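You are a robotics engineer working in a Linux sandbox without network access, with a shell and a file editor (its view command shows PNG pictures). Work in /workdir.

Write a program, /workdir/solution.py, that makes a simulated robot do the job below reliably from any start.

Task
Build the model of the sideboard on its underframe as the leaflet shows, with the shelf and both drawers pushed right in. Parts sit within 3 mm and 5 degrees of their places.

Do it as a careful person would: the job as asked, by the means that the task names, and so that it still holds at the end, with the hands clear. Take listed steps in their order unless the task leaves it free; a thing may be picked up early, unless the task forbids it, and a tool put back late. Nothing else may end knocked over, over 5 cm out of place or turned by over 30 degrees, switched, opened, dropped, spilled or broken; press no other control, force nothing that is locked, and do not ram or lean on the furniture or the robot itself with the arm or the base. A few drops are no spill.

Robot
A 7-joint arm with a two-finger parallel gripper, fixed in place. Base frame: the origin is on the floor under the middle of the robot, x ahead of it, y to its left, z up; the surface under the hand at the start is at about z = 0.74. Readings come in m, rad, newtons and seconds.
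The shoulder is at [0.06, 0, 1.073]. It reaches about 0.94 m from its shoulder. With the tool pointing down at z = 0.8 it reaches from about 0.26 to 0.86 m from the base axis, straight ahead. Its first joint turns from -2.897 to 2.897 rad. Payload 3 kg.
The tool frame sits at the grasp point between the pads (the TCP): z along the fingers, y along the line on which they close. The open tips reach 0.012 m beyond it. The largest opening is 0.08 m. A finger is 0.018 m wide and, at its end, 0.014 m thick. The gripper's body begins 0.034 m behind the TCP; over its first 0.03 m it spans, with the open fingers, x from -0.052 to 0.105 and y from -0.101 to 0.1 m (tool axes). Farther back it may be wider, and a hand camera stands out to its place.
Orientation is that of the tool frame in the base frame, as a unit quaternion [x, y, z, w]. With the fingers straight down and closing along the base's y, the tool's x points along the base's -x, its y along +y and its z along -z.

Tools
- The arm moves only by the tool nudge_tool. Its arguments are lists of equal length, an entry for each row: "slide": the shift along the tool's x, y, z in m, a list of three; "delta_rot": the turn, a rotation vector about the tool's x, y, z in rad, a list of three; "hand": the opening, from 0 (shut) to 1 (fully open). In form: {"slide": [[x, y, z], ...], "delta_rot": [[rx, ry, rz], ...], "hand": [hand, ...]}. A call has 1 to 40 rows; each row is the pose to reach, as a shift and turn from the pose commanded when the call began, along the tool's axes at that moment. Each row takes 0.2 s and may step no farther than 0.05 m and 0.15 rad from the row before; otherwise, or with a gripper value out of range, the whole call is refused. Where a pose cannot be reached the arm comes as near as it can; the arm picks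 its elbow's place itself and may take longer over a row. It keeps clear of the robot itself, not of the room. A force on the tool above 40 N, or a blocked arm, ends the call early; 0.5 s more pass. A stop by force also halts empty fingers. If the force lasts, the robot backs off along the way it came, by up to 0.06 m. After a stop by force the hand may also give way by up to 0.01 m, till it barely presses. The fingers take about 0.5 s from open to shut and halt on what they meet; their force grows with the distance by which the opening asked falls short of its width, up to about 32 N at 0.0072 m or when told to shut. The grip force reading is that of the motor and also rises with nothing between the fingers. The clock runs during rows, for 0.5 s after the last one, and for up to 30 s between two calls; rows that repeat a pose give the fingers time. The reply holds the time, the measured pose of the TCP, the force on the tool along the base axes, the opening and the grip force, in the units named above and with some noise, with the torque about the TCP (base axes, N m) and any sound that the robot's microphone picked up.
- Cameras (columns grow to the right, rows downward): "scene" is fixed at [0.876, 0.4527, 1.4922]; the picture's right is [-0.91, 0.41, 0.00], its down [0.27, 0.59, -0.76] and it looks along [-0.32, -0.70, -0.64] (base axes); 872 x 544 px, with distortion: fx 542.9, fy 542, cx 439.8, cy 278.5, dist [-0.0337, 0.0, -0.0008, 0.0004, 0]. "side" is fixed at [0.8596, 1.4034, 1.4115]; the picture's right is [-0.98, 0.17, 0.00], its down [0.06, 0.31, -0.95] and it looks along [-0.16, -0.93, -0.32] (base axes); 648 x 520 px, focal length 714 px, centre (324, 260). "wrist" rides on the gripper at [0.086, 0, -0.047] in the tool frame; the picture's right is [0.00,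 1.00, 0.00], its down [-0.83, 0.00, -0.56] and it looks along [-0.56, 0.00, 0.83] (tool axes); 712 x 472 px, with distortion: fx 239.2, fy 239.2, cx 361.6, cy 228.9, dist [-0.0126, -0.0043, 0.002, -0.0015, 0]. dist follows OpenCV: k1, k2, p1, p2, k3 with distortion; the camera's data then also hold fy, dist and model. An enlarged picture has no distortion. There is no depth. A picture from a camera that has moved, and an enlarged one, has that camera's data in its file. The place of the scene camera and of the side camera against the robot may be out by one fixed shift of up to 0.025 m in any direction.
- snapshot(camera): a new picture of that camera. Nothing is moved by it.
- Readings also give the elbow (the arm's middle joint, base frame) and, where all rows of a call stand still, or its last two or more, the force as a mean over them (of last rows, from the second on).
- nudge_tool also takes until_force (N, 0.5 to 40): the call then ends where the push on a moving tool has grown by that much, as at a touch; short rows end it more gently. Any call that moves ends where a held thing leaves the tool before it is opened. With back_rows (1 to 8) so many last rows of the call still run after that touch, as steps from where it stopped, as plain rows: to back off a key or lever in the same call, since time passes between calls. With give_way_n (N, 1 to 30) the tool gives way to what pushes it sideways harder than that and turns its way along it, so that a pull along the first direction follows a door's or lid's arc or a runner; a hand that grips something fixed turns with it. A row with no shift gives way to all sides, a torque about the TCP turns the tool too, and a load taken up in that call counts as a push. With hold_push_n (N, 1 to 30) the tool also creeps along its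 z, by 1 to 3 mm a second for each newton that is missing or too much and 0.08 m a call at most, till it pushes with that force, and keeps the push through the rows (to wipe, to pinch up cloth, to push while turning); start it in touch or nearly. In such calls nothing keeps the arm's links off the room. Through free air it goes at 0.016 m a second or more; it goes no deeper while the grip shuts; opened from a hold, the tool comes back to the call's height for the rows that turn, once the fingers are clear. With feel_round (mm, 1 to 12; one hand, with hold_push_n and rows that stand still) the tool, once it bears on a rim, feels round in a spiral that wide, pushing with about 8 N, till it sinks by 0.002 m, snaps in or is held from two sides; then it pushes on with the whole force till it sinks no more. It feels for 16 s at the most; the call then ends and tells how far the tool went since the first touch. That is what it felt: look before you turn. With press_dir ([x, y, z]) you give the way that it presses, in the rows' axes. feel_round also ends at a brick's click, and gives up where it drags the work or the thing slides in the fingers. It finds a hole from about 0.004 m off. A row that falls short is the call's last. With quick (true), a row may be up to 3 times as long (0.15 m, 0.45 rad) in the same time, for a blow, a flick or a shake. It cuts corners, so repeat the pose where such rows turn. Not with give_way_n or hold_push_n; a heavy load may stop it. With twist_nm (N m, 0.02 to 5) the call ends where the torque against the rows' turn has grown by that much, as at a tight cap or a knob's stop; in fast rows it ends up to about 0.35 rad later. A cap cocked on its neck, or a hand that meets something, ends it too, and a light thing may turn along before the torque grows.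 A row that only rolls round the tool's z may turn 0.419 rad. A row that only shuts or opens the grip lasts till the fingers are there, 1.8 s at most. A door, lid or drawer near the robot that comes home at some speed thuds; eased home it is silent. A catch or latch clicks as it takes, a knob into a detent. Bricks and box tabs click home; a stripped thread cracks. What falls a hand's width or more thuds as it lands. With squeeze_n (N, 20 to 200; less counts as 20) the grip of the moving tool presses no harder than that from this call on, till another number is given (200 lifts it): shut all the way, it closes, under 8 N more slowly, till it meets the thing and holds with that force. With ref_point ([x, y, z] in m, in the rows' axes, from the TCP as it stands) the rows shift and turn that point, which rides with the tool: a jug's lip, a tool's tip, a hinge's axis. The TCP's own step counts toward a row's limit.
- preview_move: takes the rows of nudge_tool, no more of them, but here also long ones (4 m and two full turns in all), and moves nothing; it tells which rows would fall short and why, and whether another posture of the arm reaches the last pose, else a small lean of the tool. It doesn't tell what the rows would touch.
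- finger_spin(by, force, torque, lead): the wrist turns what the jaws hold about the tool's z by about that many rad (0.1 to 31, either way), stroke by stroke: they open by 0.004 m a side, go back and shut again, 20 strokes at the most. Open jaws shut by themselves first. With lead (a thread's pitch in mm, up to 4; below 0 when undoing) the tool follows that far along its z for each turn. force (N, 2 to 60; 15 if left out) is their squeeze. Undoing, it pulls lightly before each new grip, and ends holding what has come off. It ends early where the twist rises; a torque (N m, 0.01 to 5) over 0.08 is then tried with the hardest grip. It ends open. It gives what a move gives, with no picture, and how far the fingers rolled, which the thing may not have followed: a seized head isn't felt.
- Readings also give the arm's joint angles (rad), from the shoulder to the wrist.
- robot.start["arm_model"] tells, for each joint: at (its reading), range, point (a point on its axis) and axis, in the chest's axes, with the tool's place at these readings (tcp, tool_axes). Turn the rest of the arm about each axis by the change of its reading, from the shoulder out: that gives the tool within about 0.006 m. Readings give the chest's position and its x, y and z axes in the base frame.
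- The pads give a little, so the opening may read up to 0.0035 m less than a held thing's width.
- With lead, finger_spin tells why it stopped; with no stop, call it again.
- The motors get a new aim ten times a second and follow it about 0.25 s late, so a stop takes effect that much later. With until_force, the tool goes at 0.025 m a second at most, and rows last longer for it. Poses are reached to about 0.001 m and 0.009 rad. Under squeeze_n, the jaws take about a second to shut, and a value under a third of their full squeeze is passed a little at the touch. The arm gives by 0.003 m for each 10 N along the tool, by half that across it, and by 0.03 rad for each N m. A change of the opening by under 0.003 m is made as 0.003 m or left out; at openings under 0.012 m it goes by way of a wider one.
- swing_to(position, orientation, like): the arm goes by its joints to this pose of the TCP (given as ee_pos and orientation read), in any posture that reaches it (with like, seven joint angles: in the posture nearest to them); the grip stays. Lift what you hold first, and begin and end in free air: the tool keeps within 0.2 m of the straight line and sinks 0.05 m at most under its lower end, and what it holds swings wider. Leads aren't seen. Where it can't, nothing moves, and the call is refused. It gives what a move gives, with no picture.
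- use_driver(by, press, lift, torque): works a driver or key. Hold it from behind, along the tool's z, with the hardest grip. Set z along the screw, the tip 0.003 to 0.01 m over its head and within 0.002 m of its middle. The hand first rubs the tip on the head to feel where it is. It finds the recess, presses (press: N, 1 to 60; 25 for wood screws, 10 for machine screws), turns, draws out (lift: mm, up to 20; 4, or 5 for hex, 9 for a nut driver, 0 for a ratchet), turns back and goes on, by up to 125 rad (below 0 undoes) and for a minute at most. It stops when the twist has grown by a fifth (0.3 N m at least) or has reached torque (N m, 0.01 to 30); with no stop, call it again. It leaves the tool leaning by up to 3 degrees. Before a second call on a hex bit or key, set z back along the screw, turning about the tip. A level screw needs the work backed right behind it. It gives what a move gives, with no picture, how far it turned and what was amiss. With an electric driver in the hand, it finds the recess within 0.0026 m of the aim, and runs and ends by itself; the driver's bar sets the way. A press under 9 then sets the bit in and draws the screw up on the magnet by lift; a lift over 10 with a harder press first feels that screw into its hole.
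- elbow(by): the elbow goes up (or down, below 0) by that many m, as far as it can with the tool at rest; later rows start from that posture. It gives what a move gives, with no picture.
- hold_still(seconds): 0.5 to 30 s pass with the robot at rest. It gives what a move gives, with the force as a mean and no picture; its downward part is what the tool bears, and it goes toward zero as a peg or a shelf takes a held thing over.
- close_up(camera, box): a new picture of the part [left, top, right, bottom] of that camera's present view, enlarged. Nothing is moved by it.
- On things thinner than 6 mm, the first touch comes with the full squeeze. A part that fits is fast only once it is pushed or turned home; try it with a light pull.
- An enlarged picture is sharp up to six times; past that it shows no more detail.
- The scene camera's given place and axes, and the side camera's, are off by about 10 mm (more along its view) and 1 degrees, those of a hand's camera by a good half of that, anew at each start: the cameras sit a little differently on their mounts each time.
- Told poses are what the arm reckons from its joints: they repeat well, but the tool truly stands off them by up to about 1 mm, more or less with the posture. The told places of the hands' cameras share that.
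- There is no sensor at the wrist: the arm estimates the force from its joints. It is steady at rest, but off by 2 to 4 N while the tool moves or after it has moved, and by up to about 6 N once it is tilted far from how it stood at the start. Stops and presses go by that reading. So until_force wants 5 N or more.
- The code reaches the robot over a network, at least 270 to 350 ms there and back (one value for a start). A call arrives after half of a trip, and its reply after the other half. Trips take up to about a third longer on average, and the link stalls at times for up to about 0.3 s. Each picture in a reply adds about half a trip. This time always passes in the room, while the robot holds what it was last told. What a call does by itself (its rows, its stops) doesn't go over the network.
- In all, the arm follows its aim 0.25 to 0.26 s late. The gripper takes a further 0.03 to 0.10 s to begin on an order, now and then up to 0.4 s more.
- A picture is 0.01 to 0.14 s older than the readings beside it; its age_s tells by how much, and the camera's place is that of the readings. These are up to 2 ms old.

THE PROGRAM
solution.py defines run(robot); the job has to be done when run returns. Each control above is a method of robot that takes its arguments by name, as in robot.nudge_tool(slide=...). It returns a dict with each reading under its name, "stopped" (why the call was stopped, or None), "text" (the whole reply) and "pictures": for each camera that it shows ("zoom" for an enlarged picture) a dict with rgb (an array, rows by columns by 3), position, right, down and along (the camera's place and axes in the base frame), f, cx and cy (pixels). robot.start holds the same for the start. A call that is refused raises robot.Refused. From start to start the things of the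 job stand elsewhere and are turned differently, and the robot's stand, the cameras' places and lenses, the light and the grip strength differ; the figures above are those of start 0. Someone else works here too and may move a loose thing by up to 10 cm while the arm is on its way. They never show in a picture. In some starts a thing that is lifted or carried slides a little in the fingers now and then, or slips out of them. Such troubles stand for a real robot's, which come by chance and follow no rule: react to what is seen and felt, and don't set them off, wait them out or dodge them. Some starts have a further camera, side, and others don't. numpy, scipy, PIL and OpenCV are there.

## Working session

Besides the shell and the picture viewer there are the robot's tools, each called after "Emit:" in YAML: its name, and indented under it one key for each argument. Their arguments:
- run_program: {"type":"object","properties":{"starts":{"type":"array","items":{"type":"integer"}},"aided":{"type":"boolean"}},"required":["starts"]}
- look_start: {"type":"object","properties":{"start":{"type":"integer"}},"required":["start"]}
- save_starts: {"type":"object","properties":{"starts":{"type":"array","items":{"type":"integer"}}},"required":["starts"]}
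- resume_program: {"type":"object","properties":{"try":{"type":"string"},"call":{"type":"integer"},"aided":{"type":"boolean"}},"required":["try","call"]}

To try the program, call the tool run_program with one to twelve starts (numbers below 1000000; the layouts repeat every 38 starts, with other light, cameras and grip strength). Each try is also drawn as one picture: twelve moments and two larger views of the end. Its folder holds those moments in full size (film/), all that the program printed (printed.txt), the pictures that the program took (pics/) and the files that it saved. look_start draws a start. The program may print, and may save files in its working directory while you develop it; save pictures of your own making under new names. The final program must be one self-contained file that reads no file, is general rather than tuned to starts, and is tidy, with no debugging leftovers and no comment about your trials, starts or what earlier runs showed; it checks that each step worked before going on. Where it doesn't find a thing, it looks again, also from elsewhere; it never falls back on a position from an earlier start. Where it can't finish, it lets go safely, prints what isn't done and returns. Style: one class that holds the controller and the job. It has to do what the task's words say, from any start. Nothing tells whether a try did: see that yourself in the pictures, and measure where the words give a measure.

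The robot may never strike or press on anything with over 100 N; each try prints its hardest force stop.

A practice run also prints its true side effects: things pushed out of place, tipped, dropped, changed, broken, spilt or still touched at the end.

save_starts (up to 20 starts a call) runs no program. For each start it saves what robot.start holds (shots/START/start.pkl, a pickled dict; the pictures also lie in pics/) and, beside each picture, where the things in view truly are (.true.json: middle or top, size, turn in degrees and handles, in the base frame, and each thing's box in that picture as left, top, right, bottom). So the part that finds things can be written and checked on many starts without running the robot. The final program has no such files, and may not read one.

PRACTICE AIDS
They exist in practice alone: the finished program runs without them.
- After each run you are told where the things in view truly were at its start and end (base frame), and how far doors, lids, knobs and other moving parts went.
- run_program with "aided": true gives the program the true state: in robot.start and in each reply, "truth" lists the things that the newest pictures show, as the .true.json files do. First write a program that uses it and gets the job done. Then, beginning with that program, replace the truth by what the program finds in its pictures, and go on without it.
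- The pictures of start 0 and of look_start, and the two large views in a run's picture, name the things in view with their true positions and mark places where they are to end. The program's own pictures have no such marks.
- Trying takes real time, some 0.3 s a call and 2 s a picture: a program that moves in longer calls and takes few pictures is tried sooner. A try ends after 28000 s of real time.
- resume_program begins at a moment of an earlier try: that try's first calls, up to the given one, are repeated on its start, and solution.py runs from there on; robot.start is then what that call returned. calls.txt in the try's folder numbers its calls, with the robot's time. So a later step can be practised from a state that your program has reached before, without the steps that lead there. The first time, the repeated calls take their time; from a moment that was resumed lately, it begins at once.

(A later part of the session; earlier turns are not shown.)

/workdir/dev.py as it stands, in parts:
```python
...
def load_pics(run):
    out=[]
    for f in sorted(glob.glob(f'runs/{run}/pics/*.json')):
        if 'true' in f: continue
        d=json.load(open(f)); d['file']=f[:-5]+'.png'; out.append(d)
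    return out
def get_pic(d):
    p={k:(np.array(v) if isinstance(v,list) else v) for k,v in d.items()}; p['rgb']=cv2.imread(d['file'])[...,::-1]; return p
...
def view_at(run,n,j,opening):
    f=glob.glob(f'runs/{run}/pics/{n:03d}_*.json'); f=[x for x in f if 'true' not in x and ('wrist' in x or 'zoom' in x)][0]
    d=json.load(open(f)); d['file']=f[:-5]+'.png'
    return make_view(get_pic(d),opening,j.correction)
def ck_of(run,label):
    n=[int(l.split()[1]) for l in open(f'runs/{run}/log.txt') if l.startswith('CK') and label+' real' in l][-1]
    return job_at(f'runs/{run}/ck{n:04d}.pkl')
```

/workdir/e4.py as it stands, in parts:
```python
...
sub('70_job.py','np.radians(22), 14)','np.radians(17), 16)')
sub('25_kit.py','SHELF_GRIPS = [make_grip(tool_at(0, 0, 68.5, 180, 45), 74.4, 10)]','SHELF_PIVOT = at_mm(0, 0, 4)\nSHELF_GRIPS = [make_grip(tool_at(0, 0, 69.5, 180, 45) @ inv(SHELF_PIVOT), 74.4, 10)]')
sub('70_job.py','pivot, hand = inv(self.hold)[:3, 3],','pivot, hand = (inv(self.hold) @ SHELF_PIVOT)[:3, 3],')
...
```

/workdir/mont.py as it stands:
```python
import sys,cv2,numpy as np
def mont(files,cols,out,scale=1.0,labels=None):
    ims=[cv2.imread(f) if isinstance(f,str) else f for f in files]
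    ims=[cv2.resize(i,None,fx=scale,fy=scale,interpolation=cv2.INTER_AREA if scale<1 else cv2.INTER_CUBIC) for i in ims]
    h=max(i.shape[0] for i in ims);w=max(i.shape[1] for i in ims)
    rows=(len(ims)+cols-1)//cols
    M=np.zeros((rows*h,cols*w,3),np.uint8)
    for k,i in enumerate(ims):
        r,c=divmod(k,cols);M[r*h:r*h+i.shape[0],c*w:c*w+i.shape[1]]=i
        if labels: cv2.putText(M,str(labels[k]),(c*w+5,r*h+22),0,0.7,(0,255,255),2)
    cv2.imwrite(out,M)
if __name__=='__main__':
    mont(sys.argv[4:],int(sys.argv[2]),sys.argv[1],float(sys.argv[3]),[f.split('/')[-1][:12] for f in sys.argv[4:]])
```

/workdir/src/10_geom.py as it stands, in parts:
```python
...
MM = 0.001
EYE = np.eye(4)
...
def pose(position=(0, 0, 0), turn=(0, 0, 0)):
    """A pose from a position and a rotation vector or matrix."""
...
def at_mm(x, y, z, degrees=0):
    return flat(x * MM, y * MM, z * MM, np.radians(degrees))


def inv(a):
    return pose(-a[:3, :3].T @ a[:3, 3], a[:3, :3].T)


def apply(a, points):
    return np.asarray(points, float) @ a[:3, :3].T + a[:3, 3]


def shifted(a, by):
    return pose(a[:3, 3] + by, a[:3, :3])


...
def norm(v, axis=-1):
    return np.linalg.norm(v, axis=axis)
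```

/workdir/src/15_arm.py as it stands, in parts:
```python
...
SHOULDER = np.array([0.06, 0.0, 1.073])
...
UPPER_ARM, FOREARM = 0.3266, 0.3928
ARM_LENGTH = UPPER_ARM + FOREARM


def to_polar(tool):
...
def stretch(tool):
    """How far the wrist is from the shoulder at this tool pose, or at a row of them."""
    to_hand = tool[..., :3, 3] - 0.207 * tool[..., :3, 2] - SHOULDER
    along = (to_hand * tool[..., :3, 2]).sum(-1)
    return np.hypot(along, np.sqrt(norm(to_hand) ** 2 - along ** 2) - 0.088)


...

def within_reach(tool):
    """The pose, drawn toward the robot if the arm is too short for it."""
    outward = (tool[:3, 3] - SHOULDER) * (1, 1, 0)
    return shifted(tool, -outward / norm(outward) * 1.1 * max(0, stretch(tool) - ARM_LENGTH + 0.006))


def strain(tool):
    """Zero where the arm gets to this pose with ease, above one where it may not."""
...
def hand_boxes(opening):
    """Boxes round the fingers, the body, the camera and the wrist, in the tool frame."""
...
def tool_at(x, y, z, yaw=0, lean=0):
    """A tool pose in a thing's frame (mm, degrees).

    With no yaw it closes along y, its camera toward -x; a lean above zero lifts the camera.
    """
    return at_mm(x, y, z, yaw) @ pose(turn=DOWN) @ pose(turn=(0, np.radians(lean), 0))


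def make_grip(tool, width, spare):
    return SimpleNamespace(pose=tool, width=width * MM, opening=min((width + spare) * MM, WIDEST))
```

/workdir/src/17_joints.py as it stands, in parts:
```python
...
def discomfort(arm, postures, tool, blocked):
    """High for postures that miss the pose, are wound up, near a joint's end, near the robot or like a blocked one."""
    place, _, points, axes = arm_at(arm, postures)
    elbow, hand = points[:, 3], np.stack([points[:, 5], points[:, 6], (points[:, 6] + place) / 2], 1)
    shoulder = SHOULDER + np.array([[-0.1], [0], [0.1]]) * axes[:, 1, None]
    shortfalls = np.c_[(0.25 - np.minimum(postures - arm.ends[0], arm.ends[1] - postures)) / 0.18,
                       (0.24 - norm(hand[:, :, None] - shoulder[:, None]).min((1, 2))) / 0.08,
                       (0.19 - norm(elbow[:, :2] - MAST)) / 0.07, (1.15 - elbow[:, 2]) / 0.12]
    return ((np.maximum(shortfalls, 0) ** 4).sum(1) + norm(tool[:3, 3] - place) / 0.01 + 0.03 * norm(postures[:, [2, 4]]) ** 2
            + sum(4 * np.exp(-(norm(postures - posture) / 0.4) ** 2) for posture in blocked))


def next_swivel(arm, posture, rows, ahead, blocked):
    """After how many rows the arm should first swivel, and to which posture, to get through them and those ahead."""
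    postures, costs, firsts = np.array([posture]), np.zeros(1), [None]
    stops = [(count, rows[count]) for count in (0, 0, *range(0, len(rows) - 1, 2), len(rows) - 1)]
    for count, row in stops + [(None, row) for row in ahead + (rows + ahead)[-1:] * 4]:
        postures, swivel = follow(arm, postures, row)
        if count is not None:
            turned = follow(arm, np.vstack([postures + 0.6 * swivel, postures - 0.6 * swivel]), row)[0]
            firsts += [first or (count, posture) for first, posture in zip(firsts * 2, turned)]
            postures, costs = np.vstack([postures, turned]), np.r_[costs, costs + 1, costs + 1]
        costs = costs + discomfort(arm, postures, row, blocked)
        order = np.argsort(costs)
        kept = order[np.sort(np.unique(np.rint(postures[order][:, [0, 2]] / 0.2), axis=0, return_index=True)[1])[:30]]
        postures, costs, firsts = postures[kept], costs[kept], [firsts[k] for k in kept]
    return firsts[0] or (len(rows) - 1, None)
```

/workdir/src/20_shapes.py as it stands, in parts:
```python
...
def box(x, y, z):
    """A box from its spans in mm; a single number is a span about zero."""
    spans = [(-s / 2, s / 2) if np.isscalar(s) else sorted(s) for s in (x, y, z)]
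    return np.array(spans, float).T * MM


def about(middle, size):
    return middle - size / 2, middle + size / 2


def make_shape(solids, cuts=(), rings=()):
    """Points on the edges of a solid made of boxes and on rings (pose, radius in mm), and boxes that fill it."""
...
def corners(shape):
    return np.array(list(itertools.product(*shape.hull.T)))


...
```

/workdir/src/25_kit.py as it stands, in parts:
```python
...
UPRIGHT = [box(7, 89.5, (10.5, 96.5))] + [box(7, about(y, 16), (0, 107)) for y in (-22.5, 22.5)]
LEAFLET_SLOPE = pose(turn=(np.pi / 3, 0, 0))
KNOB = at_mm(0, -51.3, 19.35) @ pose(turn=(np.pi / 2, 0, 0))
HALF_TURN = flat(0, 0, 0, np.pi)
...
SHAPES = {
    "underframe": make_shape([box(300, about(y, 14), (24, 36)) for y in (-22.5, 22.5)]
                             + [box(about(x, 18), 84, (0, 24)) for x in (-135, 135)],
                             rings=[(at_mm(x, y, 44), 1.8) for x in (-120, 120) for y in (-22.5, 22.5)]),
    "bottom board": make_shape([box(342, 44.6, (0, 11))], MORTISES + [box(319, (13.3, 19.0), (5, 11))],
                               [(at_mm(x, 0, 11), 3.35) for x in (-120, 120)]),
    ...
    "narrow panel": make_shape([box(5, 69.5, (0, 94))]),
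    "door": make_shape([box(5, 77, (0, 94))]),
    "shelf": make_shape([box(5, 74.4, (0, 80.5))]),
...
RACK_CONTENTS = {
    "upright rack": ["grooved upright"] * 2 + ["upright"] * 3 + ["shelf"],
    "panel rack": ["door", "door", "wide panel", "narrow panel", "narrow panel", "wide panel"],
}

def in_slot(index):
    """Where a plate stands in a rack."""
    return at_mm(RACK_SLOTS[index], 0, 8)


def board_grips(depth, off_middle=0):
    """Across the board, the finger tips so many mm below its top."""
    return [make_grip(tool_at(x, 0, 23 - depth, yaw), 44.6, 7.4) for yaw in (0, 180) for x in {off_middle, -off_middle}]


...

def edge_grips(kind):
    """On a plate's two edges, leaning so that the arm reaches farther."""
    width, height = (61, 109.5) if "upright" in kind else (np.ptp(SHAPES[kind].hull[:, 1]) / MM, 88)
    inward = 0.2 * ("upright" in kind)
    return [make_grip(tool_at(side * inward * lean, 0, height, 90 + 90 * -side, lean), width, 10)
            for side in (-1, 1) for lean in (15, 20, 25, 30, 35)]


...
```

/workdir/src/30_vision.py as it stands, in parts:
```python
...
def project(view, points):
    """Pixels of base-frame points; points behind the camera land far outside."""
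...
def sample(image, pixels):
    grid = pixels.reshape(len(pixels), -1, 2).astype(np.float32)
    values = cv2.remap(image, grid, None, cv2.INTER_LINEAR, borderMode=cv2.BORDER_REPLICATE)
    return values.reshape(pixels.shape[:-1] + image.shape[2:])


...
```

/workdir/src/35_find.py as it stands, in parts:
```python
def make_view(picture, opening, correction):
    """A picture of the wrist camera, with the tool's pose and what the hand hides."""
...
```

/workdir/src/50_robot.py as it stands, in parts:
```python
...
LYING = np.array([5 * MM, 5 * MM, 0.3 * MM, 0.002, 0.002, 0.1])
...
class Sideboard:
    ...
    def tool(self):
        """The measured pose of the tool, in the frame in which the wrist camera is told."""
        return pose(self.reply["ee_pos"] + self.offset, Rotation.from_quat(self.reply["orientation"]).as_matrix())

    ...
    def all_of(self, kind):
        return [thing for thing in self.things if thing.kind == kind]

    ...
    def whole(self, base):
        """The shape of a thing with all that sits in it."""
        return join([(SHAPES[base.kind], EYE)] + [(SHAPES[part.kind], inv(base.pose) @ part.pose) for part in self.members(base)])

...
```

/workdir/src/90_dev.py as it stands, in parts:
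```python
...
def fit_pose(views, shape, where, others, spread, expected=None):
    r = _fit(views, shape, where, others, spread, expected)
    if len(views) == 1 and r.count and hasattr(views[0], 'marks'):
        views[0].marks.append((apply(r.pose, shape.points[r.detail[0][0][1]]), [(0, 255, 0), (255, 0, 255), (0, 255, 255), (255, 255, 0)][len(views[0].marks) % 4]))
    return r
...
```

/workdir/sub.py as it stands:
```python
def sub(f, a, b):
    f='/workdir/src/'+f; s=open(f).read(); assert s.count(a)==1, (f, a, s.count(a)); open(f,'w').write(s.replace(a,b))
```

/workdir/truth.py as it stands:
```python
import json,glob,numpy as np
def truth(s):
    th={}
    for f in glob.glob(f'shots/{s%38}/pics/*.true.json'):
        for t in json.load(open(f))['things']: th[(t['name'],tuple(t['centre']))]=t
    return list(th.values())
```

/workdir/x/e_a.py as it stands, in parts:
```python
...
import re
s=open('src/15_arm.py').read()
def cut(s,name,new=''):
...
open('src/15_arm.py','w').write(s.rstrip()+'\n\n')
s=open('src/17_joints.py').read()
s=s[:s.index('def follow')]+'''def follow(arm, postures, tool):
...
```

```bash
cd /workdir; python3 mont.py v/a.png 2 0.9 runs/026_start5/pics/250_wrist.png runs/026_start5/pics/252_wrist.png runs/026_start12/fit0352.jpg runs/026_start12/fit0355.jpg 2>&1 | tail -1; sed -n '618,630p' runs/026_start12/log.txt | cut -c1-140; grep -n -A1 "kept" runs/026_start1/log.txt | sed -n '/^300/,+1p' | cut -c1-140; ls runs/026_start12/fit035*
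```

```text
 352 t660 send n5  err [-0.38 0.35 0.02 | 1.2 -3.2 3.8] F[-2.4, 0.5, 0.7] q-1.4,0.3,0.5,2.6,0.6,-0.1,-0.8 w74.6 [38.66 -41.26 89.66 | 1206.4
 353 look f239 off [-0.03 -0.05 0.18 | -1.9 0.1 0.1]
     kept 0.66 w276 [0.06 0.08 0.08 | -0.5 -1.1 0.4]
     hold sup 0.82 w484 d(tool) [17.59 0.10 2.97 | 0.4 232.3 -0.4] doubt [0.45 0.21 0.25 1.06 1.19 1.38]
     measure underframe+ sup 0.67 n825 d [-0.09 0.12 0.09 | 0.4 -0.5 -1.9] doubt [0.07 0.15 0.08 1.89 0.57 0.97]
     SLIDE at 0.0 0.0 shove 0.0 held 31.4
 355 t663 send n4  err [-0.13 0.28 -0.02 | 1.3 -2.0 4.8] F[-1.8, 0.6, -1.0] q-1.9,0.5,1.0,2.7,0.4,-0.4,-0.9 w74.6 [38.53 -52.01 90.44 | 1205
 356 look f239 off [0.13 -0.10 0.17 | -1.5 2.2 -0.3]
     kept 0.53 w205 [-0.01 -0.45 0.11 | -0.9 4.4 0.9]
     hold sup 0.80 w485 d(tool) [15.54 -0.02 10.05 | -0.2 208.4 0.2] doubt [0.4  0.23 0.33 1.18 1.19 1.27]
     measure underframe+ sup 0.62 n1164 d [0.12 0.43 -0.61 | -7.9 -0.8 -3.4] doubt [0.06 0.11 0.05 1.2  0.42 0.8 ]
 357 t665 send n3  err [-3.09 2.04 -6.92 | 40.9 59.8 -0.1] F[-2.2, -0.7, -0.5] q-1.9,0.5,0.9,2.8,0.1,-0.6,-0.7 w74.6 [39.27 -53.90 79.54 | 1
       {'out of reach, approached as far as the arm can': 'row 2 (row 2: joint 6 at its end (1 is at the shoulder); short by 0.008 m and 0.0
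300:     kept 0.40 w120 [-0.14 -0.20 0.03 | 0.5 -0.6 0.9]
301-     hold sup 0.79 w385 d(tool) [0.46 0.04 17.25 | 4.0 -10.8 1.3] doubt [0.16 0.06 0.15 1.13 1.44 1.27]
runs/026_start12/fit0350.jpg
runs/026_start12/fit0353.jpg
runs/026_start12/fit0356.jpg
```

```bash
cd /workdir; python3 mont.py v/a.png 2 1.0 runs/026_start5/pics/250_wrist.png runs/026_start5/pics/252_wrist.png runs/026_start12/pics/350_wrist.png runs/026_start12/fit0353.jpg 2>&1 | tail -1
```

```text
(no output)
```

View /workdir/v/a.png

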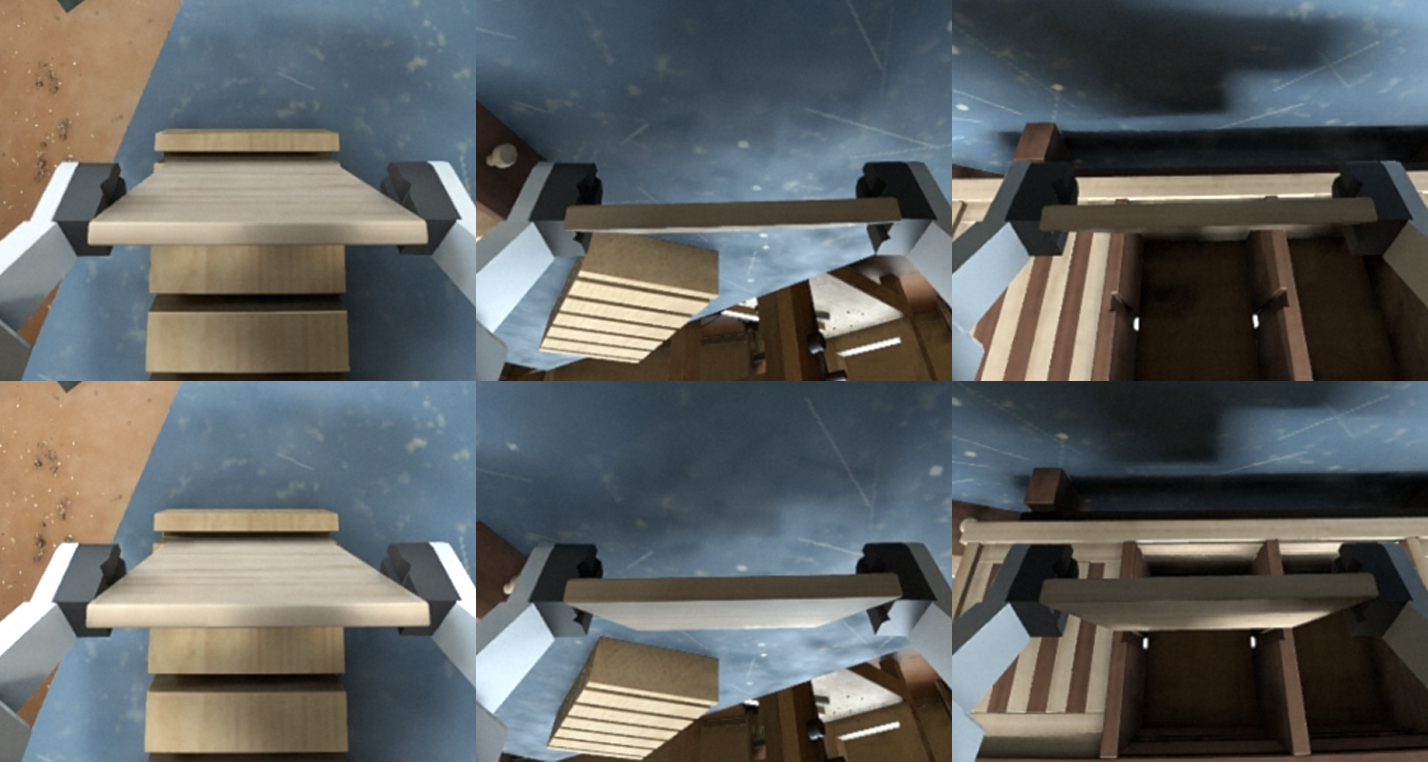

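```bash
cd /workdir; cat mont.py; ls -la v/a.png* a.png* 2>/dev/null
```

```text
import sys,cv2,numpy as np
def mont(files,cols,out,scale=1.0,labels=None):
    ims=[cv2.imread(f) if isinstance(f,str) else f for f in files]
    ims=[cv2.resize(i,None,fx=scale,fy=scale,interpolation=cv2.INTER_AREA if scale<1 else cv2.INTER_CUBIC) for i in ims]
    h=max(i.shape[0] for i in ims);w=max(i.shape[1] for i in ims)
    rows=(len(ims)+cols-1)//cols
    M=np.zeros((rows*h,cols*w,3),np.uint8)
    for k,i in enumerate(ims):
        r,c=divmod(k,cols);M[r*h:r*h+i.shape[0],c*w:c*w+i.shape[1]]=i
        if labels: cv2.putText(M,str(labels[k]),(c*w+5,r*h+22),0,0.7,(0,255,255),2)
    cv2.imwrite(out,M)
if __name__=='__main__':
    mont(sys.argv[4:],int(sys.argv[2]),sys.argv[1],float(sys.argv[3]),[f.split('/')[-1][:12] for f in sys.argv[4:]])
-rw-r--r-- 1 agent agent 1263860 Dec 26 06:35 v/a.png
```

```bash
cd /workdir; ls runs/026_start5/pics | grep -E "^2[45].*png" | tr '\n' ' '; ls runs/026_start12/pics | grep -E "^35.*png"| tr '\n' ' '; ls runs/026_start5/fit025*; python3 mont.py v/a.png 2 1.0 runs/026_start5/fit0250.jpg runs/026_start5/fit0252.jpg runs/026_start12/fit0350.jpg runs/026_start12/fit0353.jpg
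```

```text
244_wrist.png 246_wrist.png 256_wrist.png 258_zoom.png 353_wrist.png 356_wrist.png runs/026_start5/fit0250.jpg
runs/026_start5/fit0252.jpg
```

View /workdir/v/a.png

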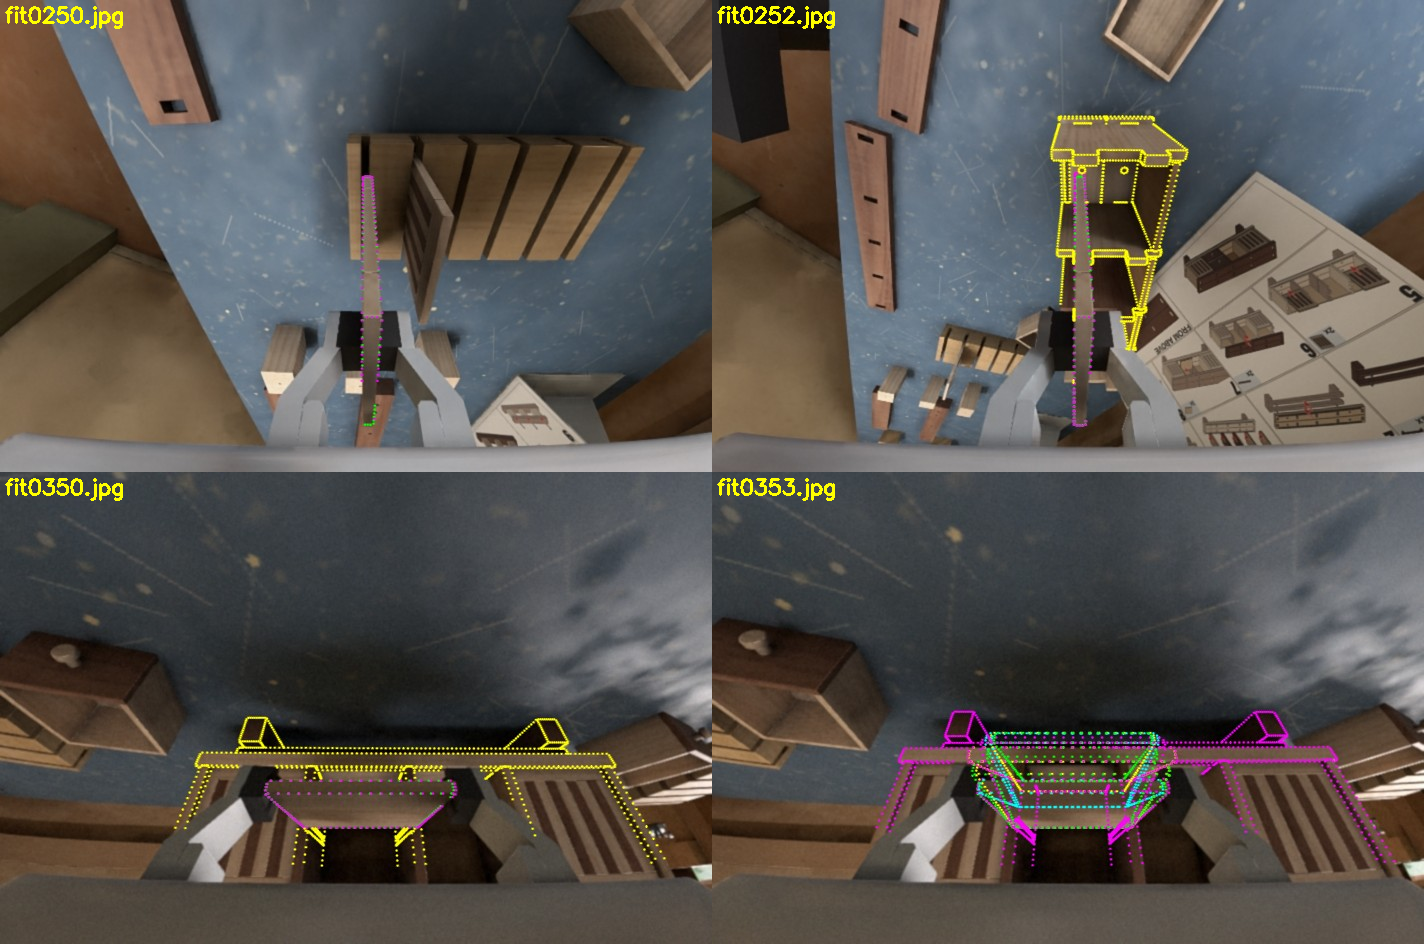

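```bash
cd /workdir; cat > x/m4.py <<'E'
exec(open('dev.py').read())
j=ck_of('026_start12','shelf level'); v=view_at('026_start12',353,j,0.0746)
j.held=None
fit=fit_pose([v],j.whole(j.model),j.model.pose,[],LYING)
out=[]
for d in j.all_of('door'):
    P=fit.pose@d.seat
    y,z=np.meshgrid(np.arange(-45,45,.2),np.arange(100,-6,-.2))
    pts=apply(P,np.stack([0*y-2.5,y,z],-1)*MM); im=sample(v.image,project(v,pts)); out.append((im[...,::-1]*2).clip(0,255).astype(np.uint8))
    prof=im[370:400].mean((0,2)); g=np.gradient(cv2.GaussianBlur(prof[None],(0,0),3)[0]); 
    print([round(-45+.2*k,1) for k in range(1,len(g)-1) if abs(g[k])>0.35*abs(g).max() and abs(g[k])>=abs(g[k-1]) and abs(g[k])>abs(g[k+1])])
mont(out,2,'v/a.png')
E
python3 x/m4.py
```

```text
[]
[]
```

View /workdir/v/a.png

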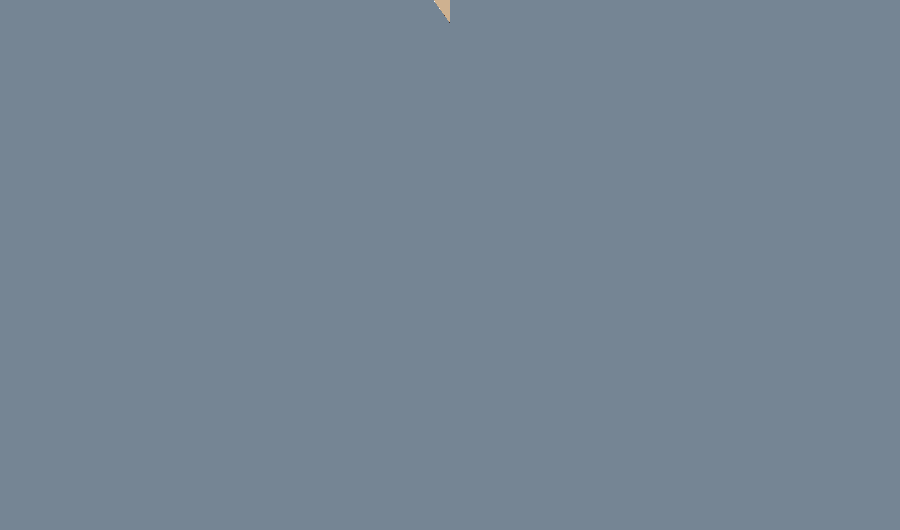

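```bash
cd /workdir; ls runs/026_start5/pics/*.png | wc -l; grep -c "look f" runs/026_start5/log.txt; tail -2 runs/026_start5/log.txt | cut -c1-60; tail -2 runs/026_start5/calls.txt | cut -c1-100; cat > x/m4.py <<'E'
exec(open('dev.py').read())
run='026_start12'
j=ck_of(run,'shelf level'); j.held=None
best=[]
for d in load_pics(run):
    if 'wrist' not in d['file'] or int(d['file'].split('/')[-1][:3])<330: continue
    v=make_view(get_pic(d),0.0746,j.correction); fit=fit_pose([v],j.whole(j.model),j.model.pose,[],LYING)
    best.append((fit.support*fit.count,d['file'],v,fit))
best.sort(key=lambda b:-b[0]); _,f,v,fit=best[0]; print(f,fit.support)
out=[]
for d in j.all_of('door'):
    P=fit.pose@d.seat
    y,z=np.meshgrid(np.arange(-45,45,.2),np.arange(100,-6,-.2))
    pts=apply(P,np.stack([0*y-2.5,y,z],-1)*MM); im=sample(v.image,project(v,pts)); out.append((im[...,::-1]*2).clip(0,255).astype(np.uint8))
    prof=im[370:400].mean((0,2)); g=np.gradient(cv2.GaussianBlur(prof[None],(0,0),3)[0]); 
    print([round(-45+.2*k,1) for k in range(1,len(g)-1) if abs(g[k])>0.35*abs(g).max() and abs(g[k])>=abs(g[k-1]) and abs(g[k])>abs(g[k+1])])
mont(out,2,'v/a.png')
E
python3 x/m4.py
```

```text
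129
116
CK 471 done 18 real 1564
END real 1566
471 879.9 s snapshot
472 880.5 s close_up
runs/026_start12/pics/346_wrist.png 0.7441285588643143
[-42.2, -30.4, -21.6, -12.6, -4.2, 4.0, 12.4, 21.4, 30.0, 38.8]
[-39.0, -30.2, -22.4, -13.4, -5.0, 4.0, 11.8, 21.8, 29.0, 35.0, 41.6]
```

View /workdir/v/a.png

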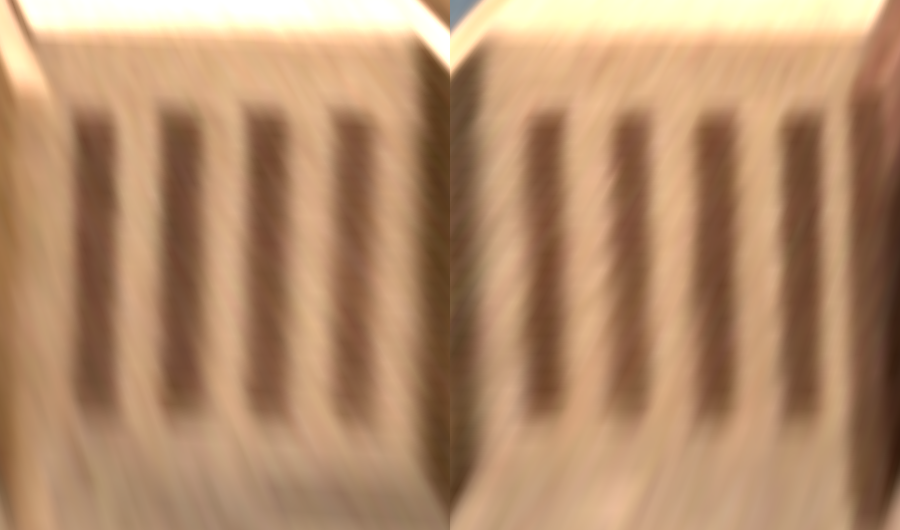

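```bash
cd /workdir; cat > x/e_b.py <<'E'
from sub import sub
import re
def cut(f,name,new=''):
    s=open('src/'+f).read()
    m=re.search(r'^( *)def %s\('%name,s,re.M); assert m,name
    ind=m.group(1)
    e=re.search(r'^(%s(def |# -{5})%s)|\Z'%(ind,'|[A-Z_]+ =' if not ind else ''),s[m.end():],re.M)
    open('src/'+f,'w').write(s[:m.start()]+new+s[m.end()+e.start():])
if __name__=='__main__':
  cut('15_arm.py','within_reach','''def within_reach(tool):
    """The pose, drawn toward the robot if the arm is too short for it, or away if it is too near."""
    outward = (tool[:3, 3] - SHOULDER) * (1, 1, 0)
    return shifted(tool, outward / norm(outward) * (max(0, NEAREST - norm(outward)) - 1.1 * max(0, stretch(tool) - ARM_LENGTH + 0.006)))


''')
  sub('15_arm.py','ARM_LENGTH = UPPER_ARM + FOREARM\n','ARM_LENGTH = UPPER_ARM + FOREARM\nNEAREST = 0.275\n')
  sub('17_joints.py','0.03 * norm(postures','0.08 * norm(postures')
  sub('17_joints.py','np.r_[costs, costs + 1, costs + 1]','np.r_[costs, costs + 0.7, costs + 0.7]')
  sub('17_joints.py','[-1:] * 4]','[-1:] * 6]')
  # kit
  sub('25_kit.py','''    "door": make_shape([box(5, 77, (0, 94))]),''','''    "door": make_shape([box(5, 77, (0, 94))], STRIPES),''')
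  sub('25_kit.py','LEAFLET_SLOPE =','STRIPES = [box((-2.5, -2.3), about(y, 8.55), (16, 78)) for y in (-25.65, -8.55, 8.55, 25.65)]\nLEAFLET_SLOPE =')
  sub('25_kit.py','''

def in_slot(index):''','''PLATES = {kind for contents in RACK_CONTENTS.values() for kind in contents}


def in_slot(index):''')
  s=open('src/25_kit.py').read(); a=s.index('def edge_grips')
  open('src/25_kit.py','w').write(s[:a]+'''def drawer_grips(*leans):
    """Across a drawer at its front, the hand leaning back from the model."""
    return [make_grip(tool_at(0, -37, 36, 90, -lean), 69.8, 11) for lean in leans]


def spare_grips(kind):
    """Grips by which to move a part that stands or lies badly."""
    if "board" in kind:
        return [grip for depth in (9, 4.5) for off_middle in (0, 35, 70) for grip in board_grips(depth, off_middle)]
    if kind == "drawer":
        places = ([(0, y, 90, 69.8) for y in (0, -25, 25)] + [(x, y, 90, 4) for x in (-32.9, 32.9) for y in (-10, 10)] + [(0, 38, 0, 4)])
        return [make_grip(tool_at(x, y, 33, yaw + turn, lean), width, 11)
                for x, y, yaw, width in places for turn in (0, 180) for lean in (0, 20, -20, 35)]
    thickness, width, height = np.ptp(SHAPES[kind].hull, axis=0) / MM
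    width, standing, lying, inward = (61, 109.5, 106.3, 0.2) if "upright" in kind else (width, height - 6, height - 18, 0)
    grips = []
    for side, yaw in ((1, 0), (-1, 180)):
        grips += [tool_at(side * inward * lean, 0, standing, yaw, lean) for lean in (15, 20, 25, 30, 35)]
        grips += [tool_at(-side * (15.2 - thickness / 2), 0, lying, yaw, -45)]
        grips += [tool_at(-side * (12.3 - thickness / 2), 0, lying, yaw, -90) @ turn for turn in (EYE, HALF_TURN)]
    return [make_grip(tool, width, 10) for tool in grips]


def like_poses(kind):
    """The turns of a part that change nothing: a plate may stand on either end."""
    return [EYE, pose((0, 0, SHAPES[kind].hull[1, 2]), (np.pi, 0, 0))][:1 + (kind in PLATES)]


def lying(kind, roll=0, pitch=0, height=0):
    """Poses of a part with its middle over the origin and its lowest corner so high; a plate's top end is toward -y."""
    faces = [pose(turn=[[0, -side, 0], [0, 0, -1], [side, 0, 0]]) for side in (1, -1)] if kind in PLATES else [EYE]
    turns = [pose(turn=np.radians((roll, pitch, 0))) @ face for face in faces]
    spots = [apply(turn, corners(SHAPES[kind])) for turn in turns]
    return [shifted(turn, (*-points.mean(0)[:2], height * MM - points[:, 2].min())) for turn, points in zip(turns, spots)]


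def leaning(kind):
    """Poses of a part that has come to rest on or against something."""
    if kind in PLATES:
        tilts = [(0, 0)] + [(angle, 0) for angle in (10, 25, 40, 57, 75)] + [(0, angle) for angle in (10, 25, 40, 57, 75)]
        return [lying(kind, *tilt, height)[0] for tilt in tilts for height in (0, 14, 30, 47) if height != 14 or not any(tilt)]
    tilts = [(0, 0), (0, 4), (0, 8), (0, 13), (0, 20)] + [(angle, 0) for angle in (15, -15, 35, -35, 55, -55)]
    return [lying(kind, *tilt, height)[0] for tilt in tilts for height in (0, 11, 24, 38) if not any(tilt) or height in (0, 38)]


SHELF_LEVEL = pose(turn=[[0, 1, 0], [0, 0, -1], [-1, 0, 0]])
SHELF_PIVOT = at_mm(0, 0, 4)
SHELF_GRIPS = [make_grip(tool_at(0, 0, 69.5, 180, 45) @ inv(SHELF_PIVOT), 74.4, 10)]
BAY_DEPTH = 80.9 * MM

''')
E
PYTHONPATH=. python3 x/e_b.py; python3 - <<'E'
exec(open('/workdir/dev.py').read())
for r in lying('upright'): print(r, np.linalg.det(r[:3,:3]))
for g in spare_grips('upright')[5:8]:
    for r in lying('upright'):
        T=r@g.pose; c=np.vstack([apply(T,np.array(list(itertools.product(*b.T)))) for b in hand_boxes(g.opening)]); print(T[:3,2],T[:3,0],round(c[:,2].min()*1e3,1))
E
```

```text
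[[ 0.   -1.    0.    0.  ]
 [ 0.    0.   -1.    0.05]
 [ 1.    0.    0.    0.  ]
 [ 0.    0.    0.    1.  ]] 1.0
[[ 0.    1.    0.    0.  ]
 [ 0.    0.   -1.    0.05]
 [-1.    0.    0.    0.  ]
 [ 0.    0.    0.    1.  ]] 1.0
[0.   0.71 0.71] [ 0.    0.71 -0.71] -226.0
[ 0.    0.71 -0.71] [0.   0.71 0.71] 0.4
[0. 0. 1.] [ 0.  1. -0.] -265.3
[ 0.  0. -1.] [0. 1. 0.] 0.3
[0. 0. 1.] [-0. -1.  0.] -265.3
[ 0.  0. -1.] [ 0. -1. -0.] 0.3
```

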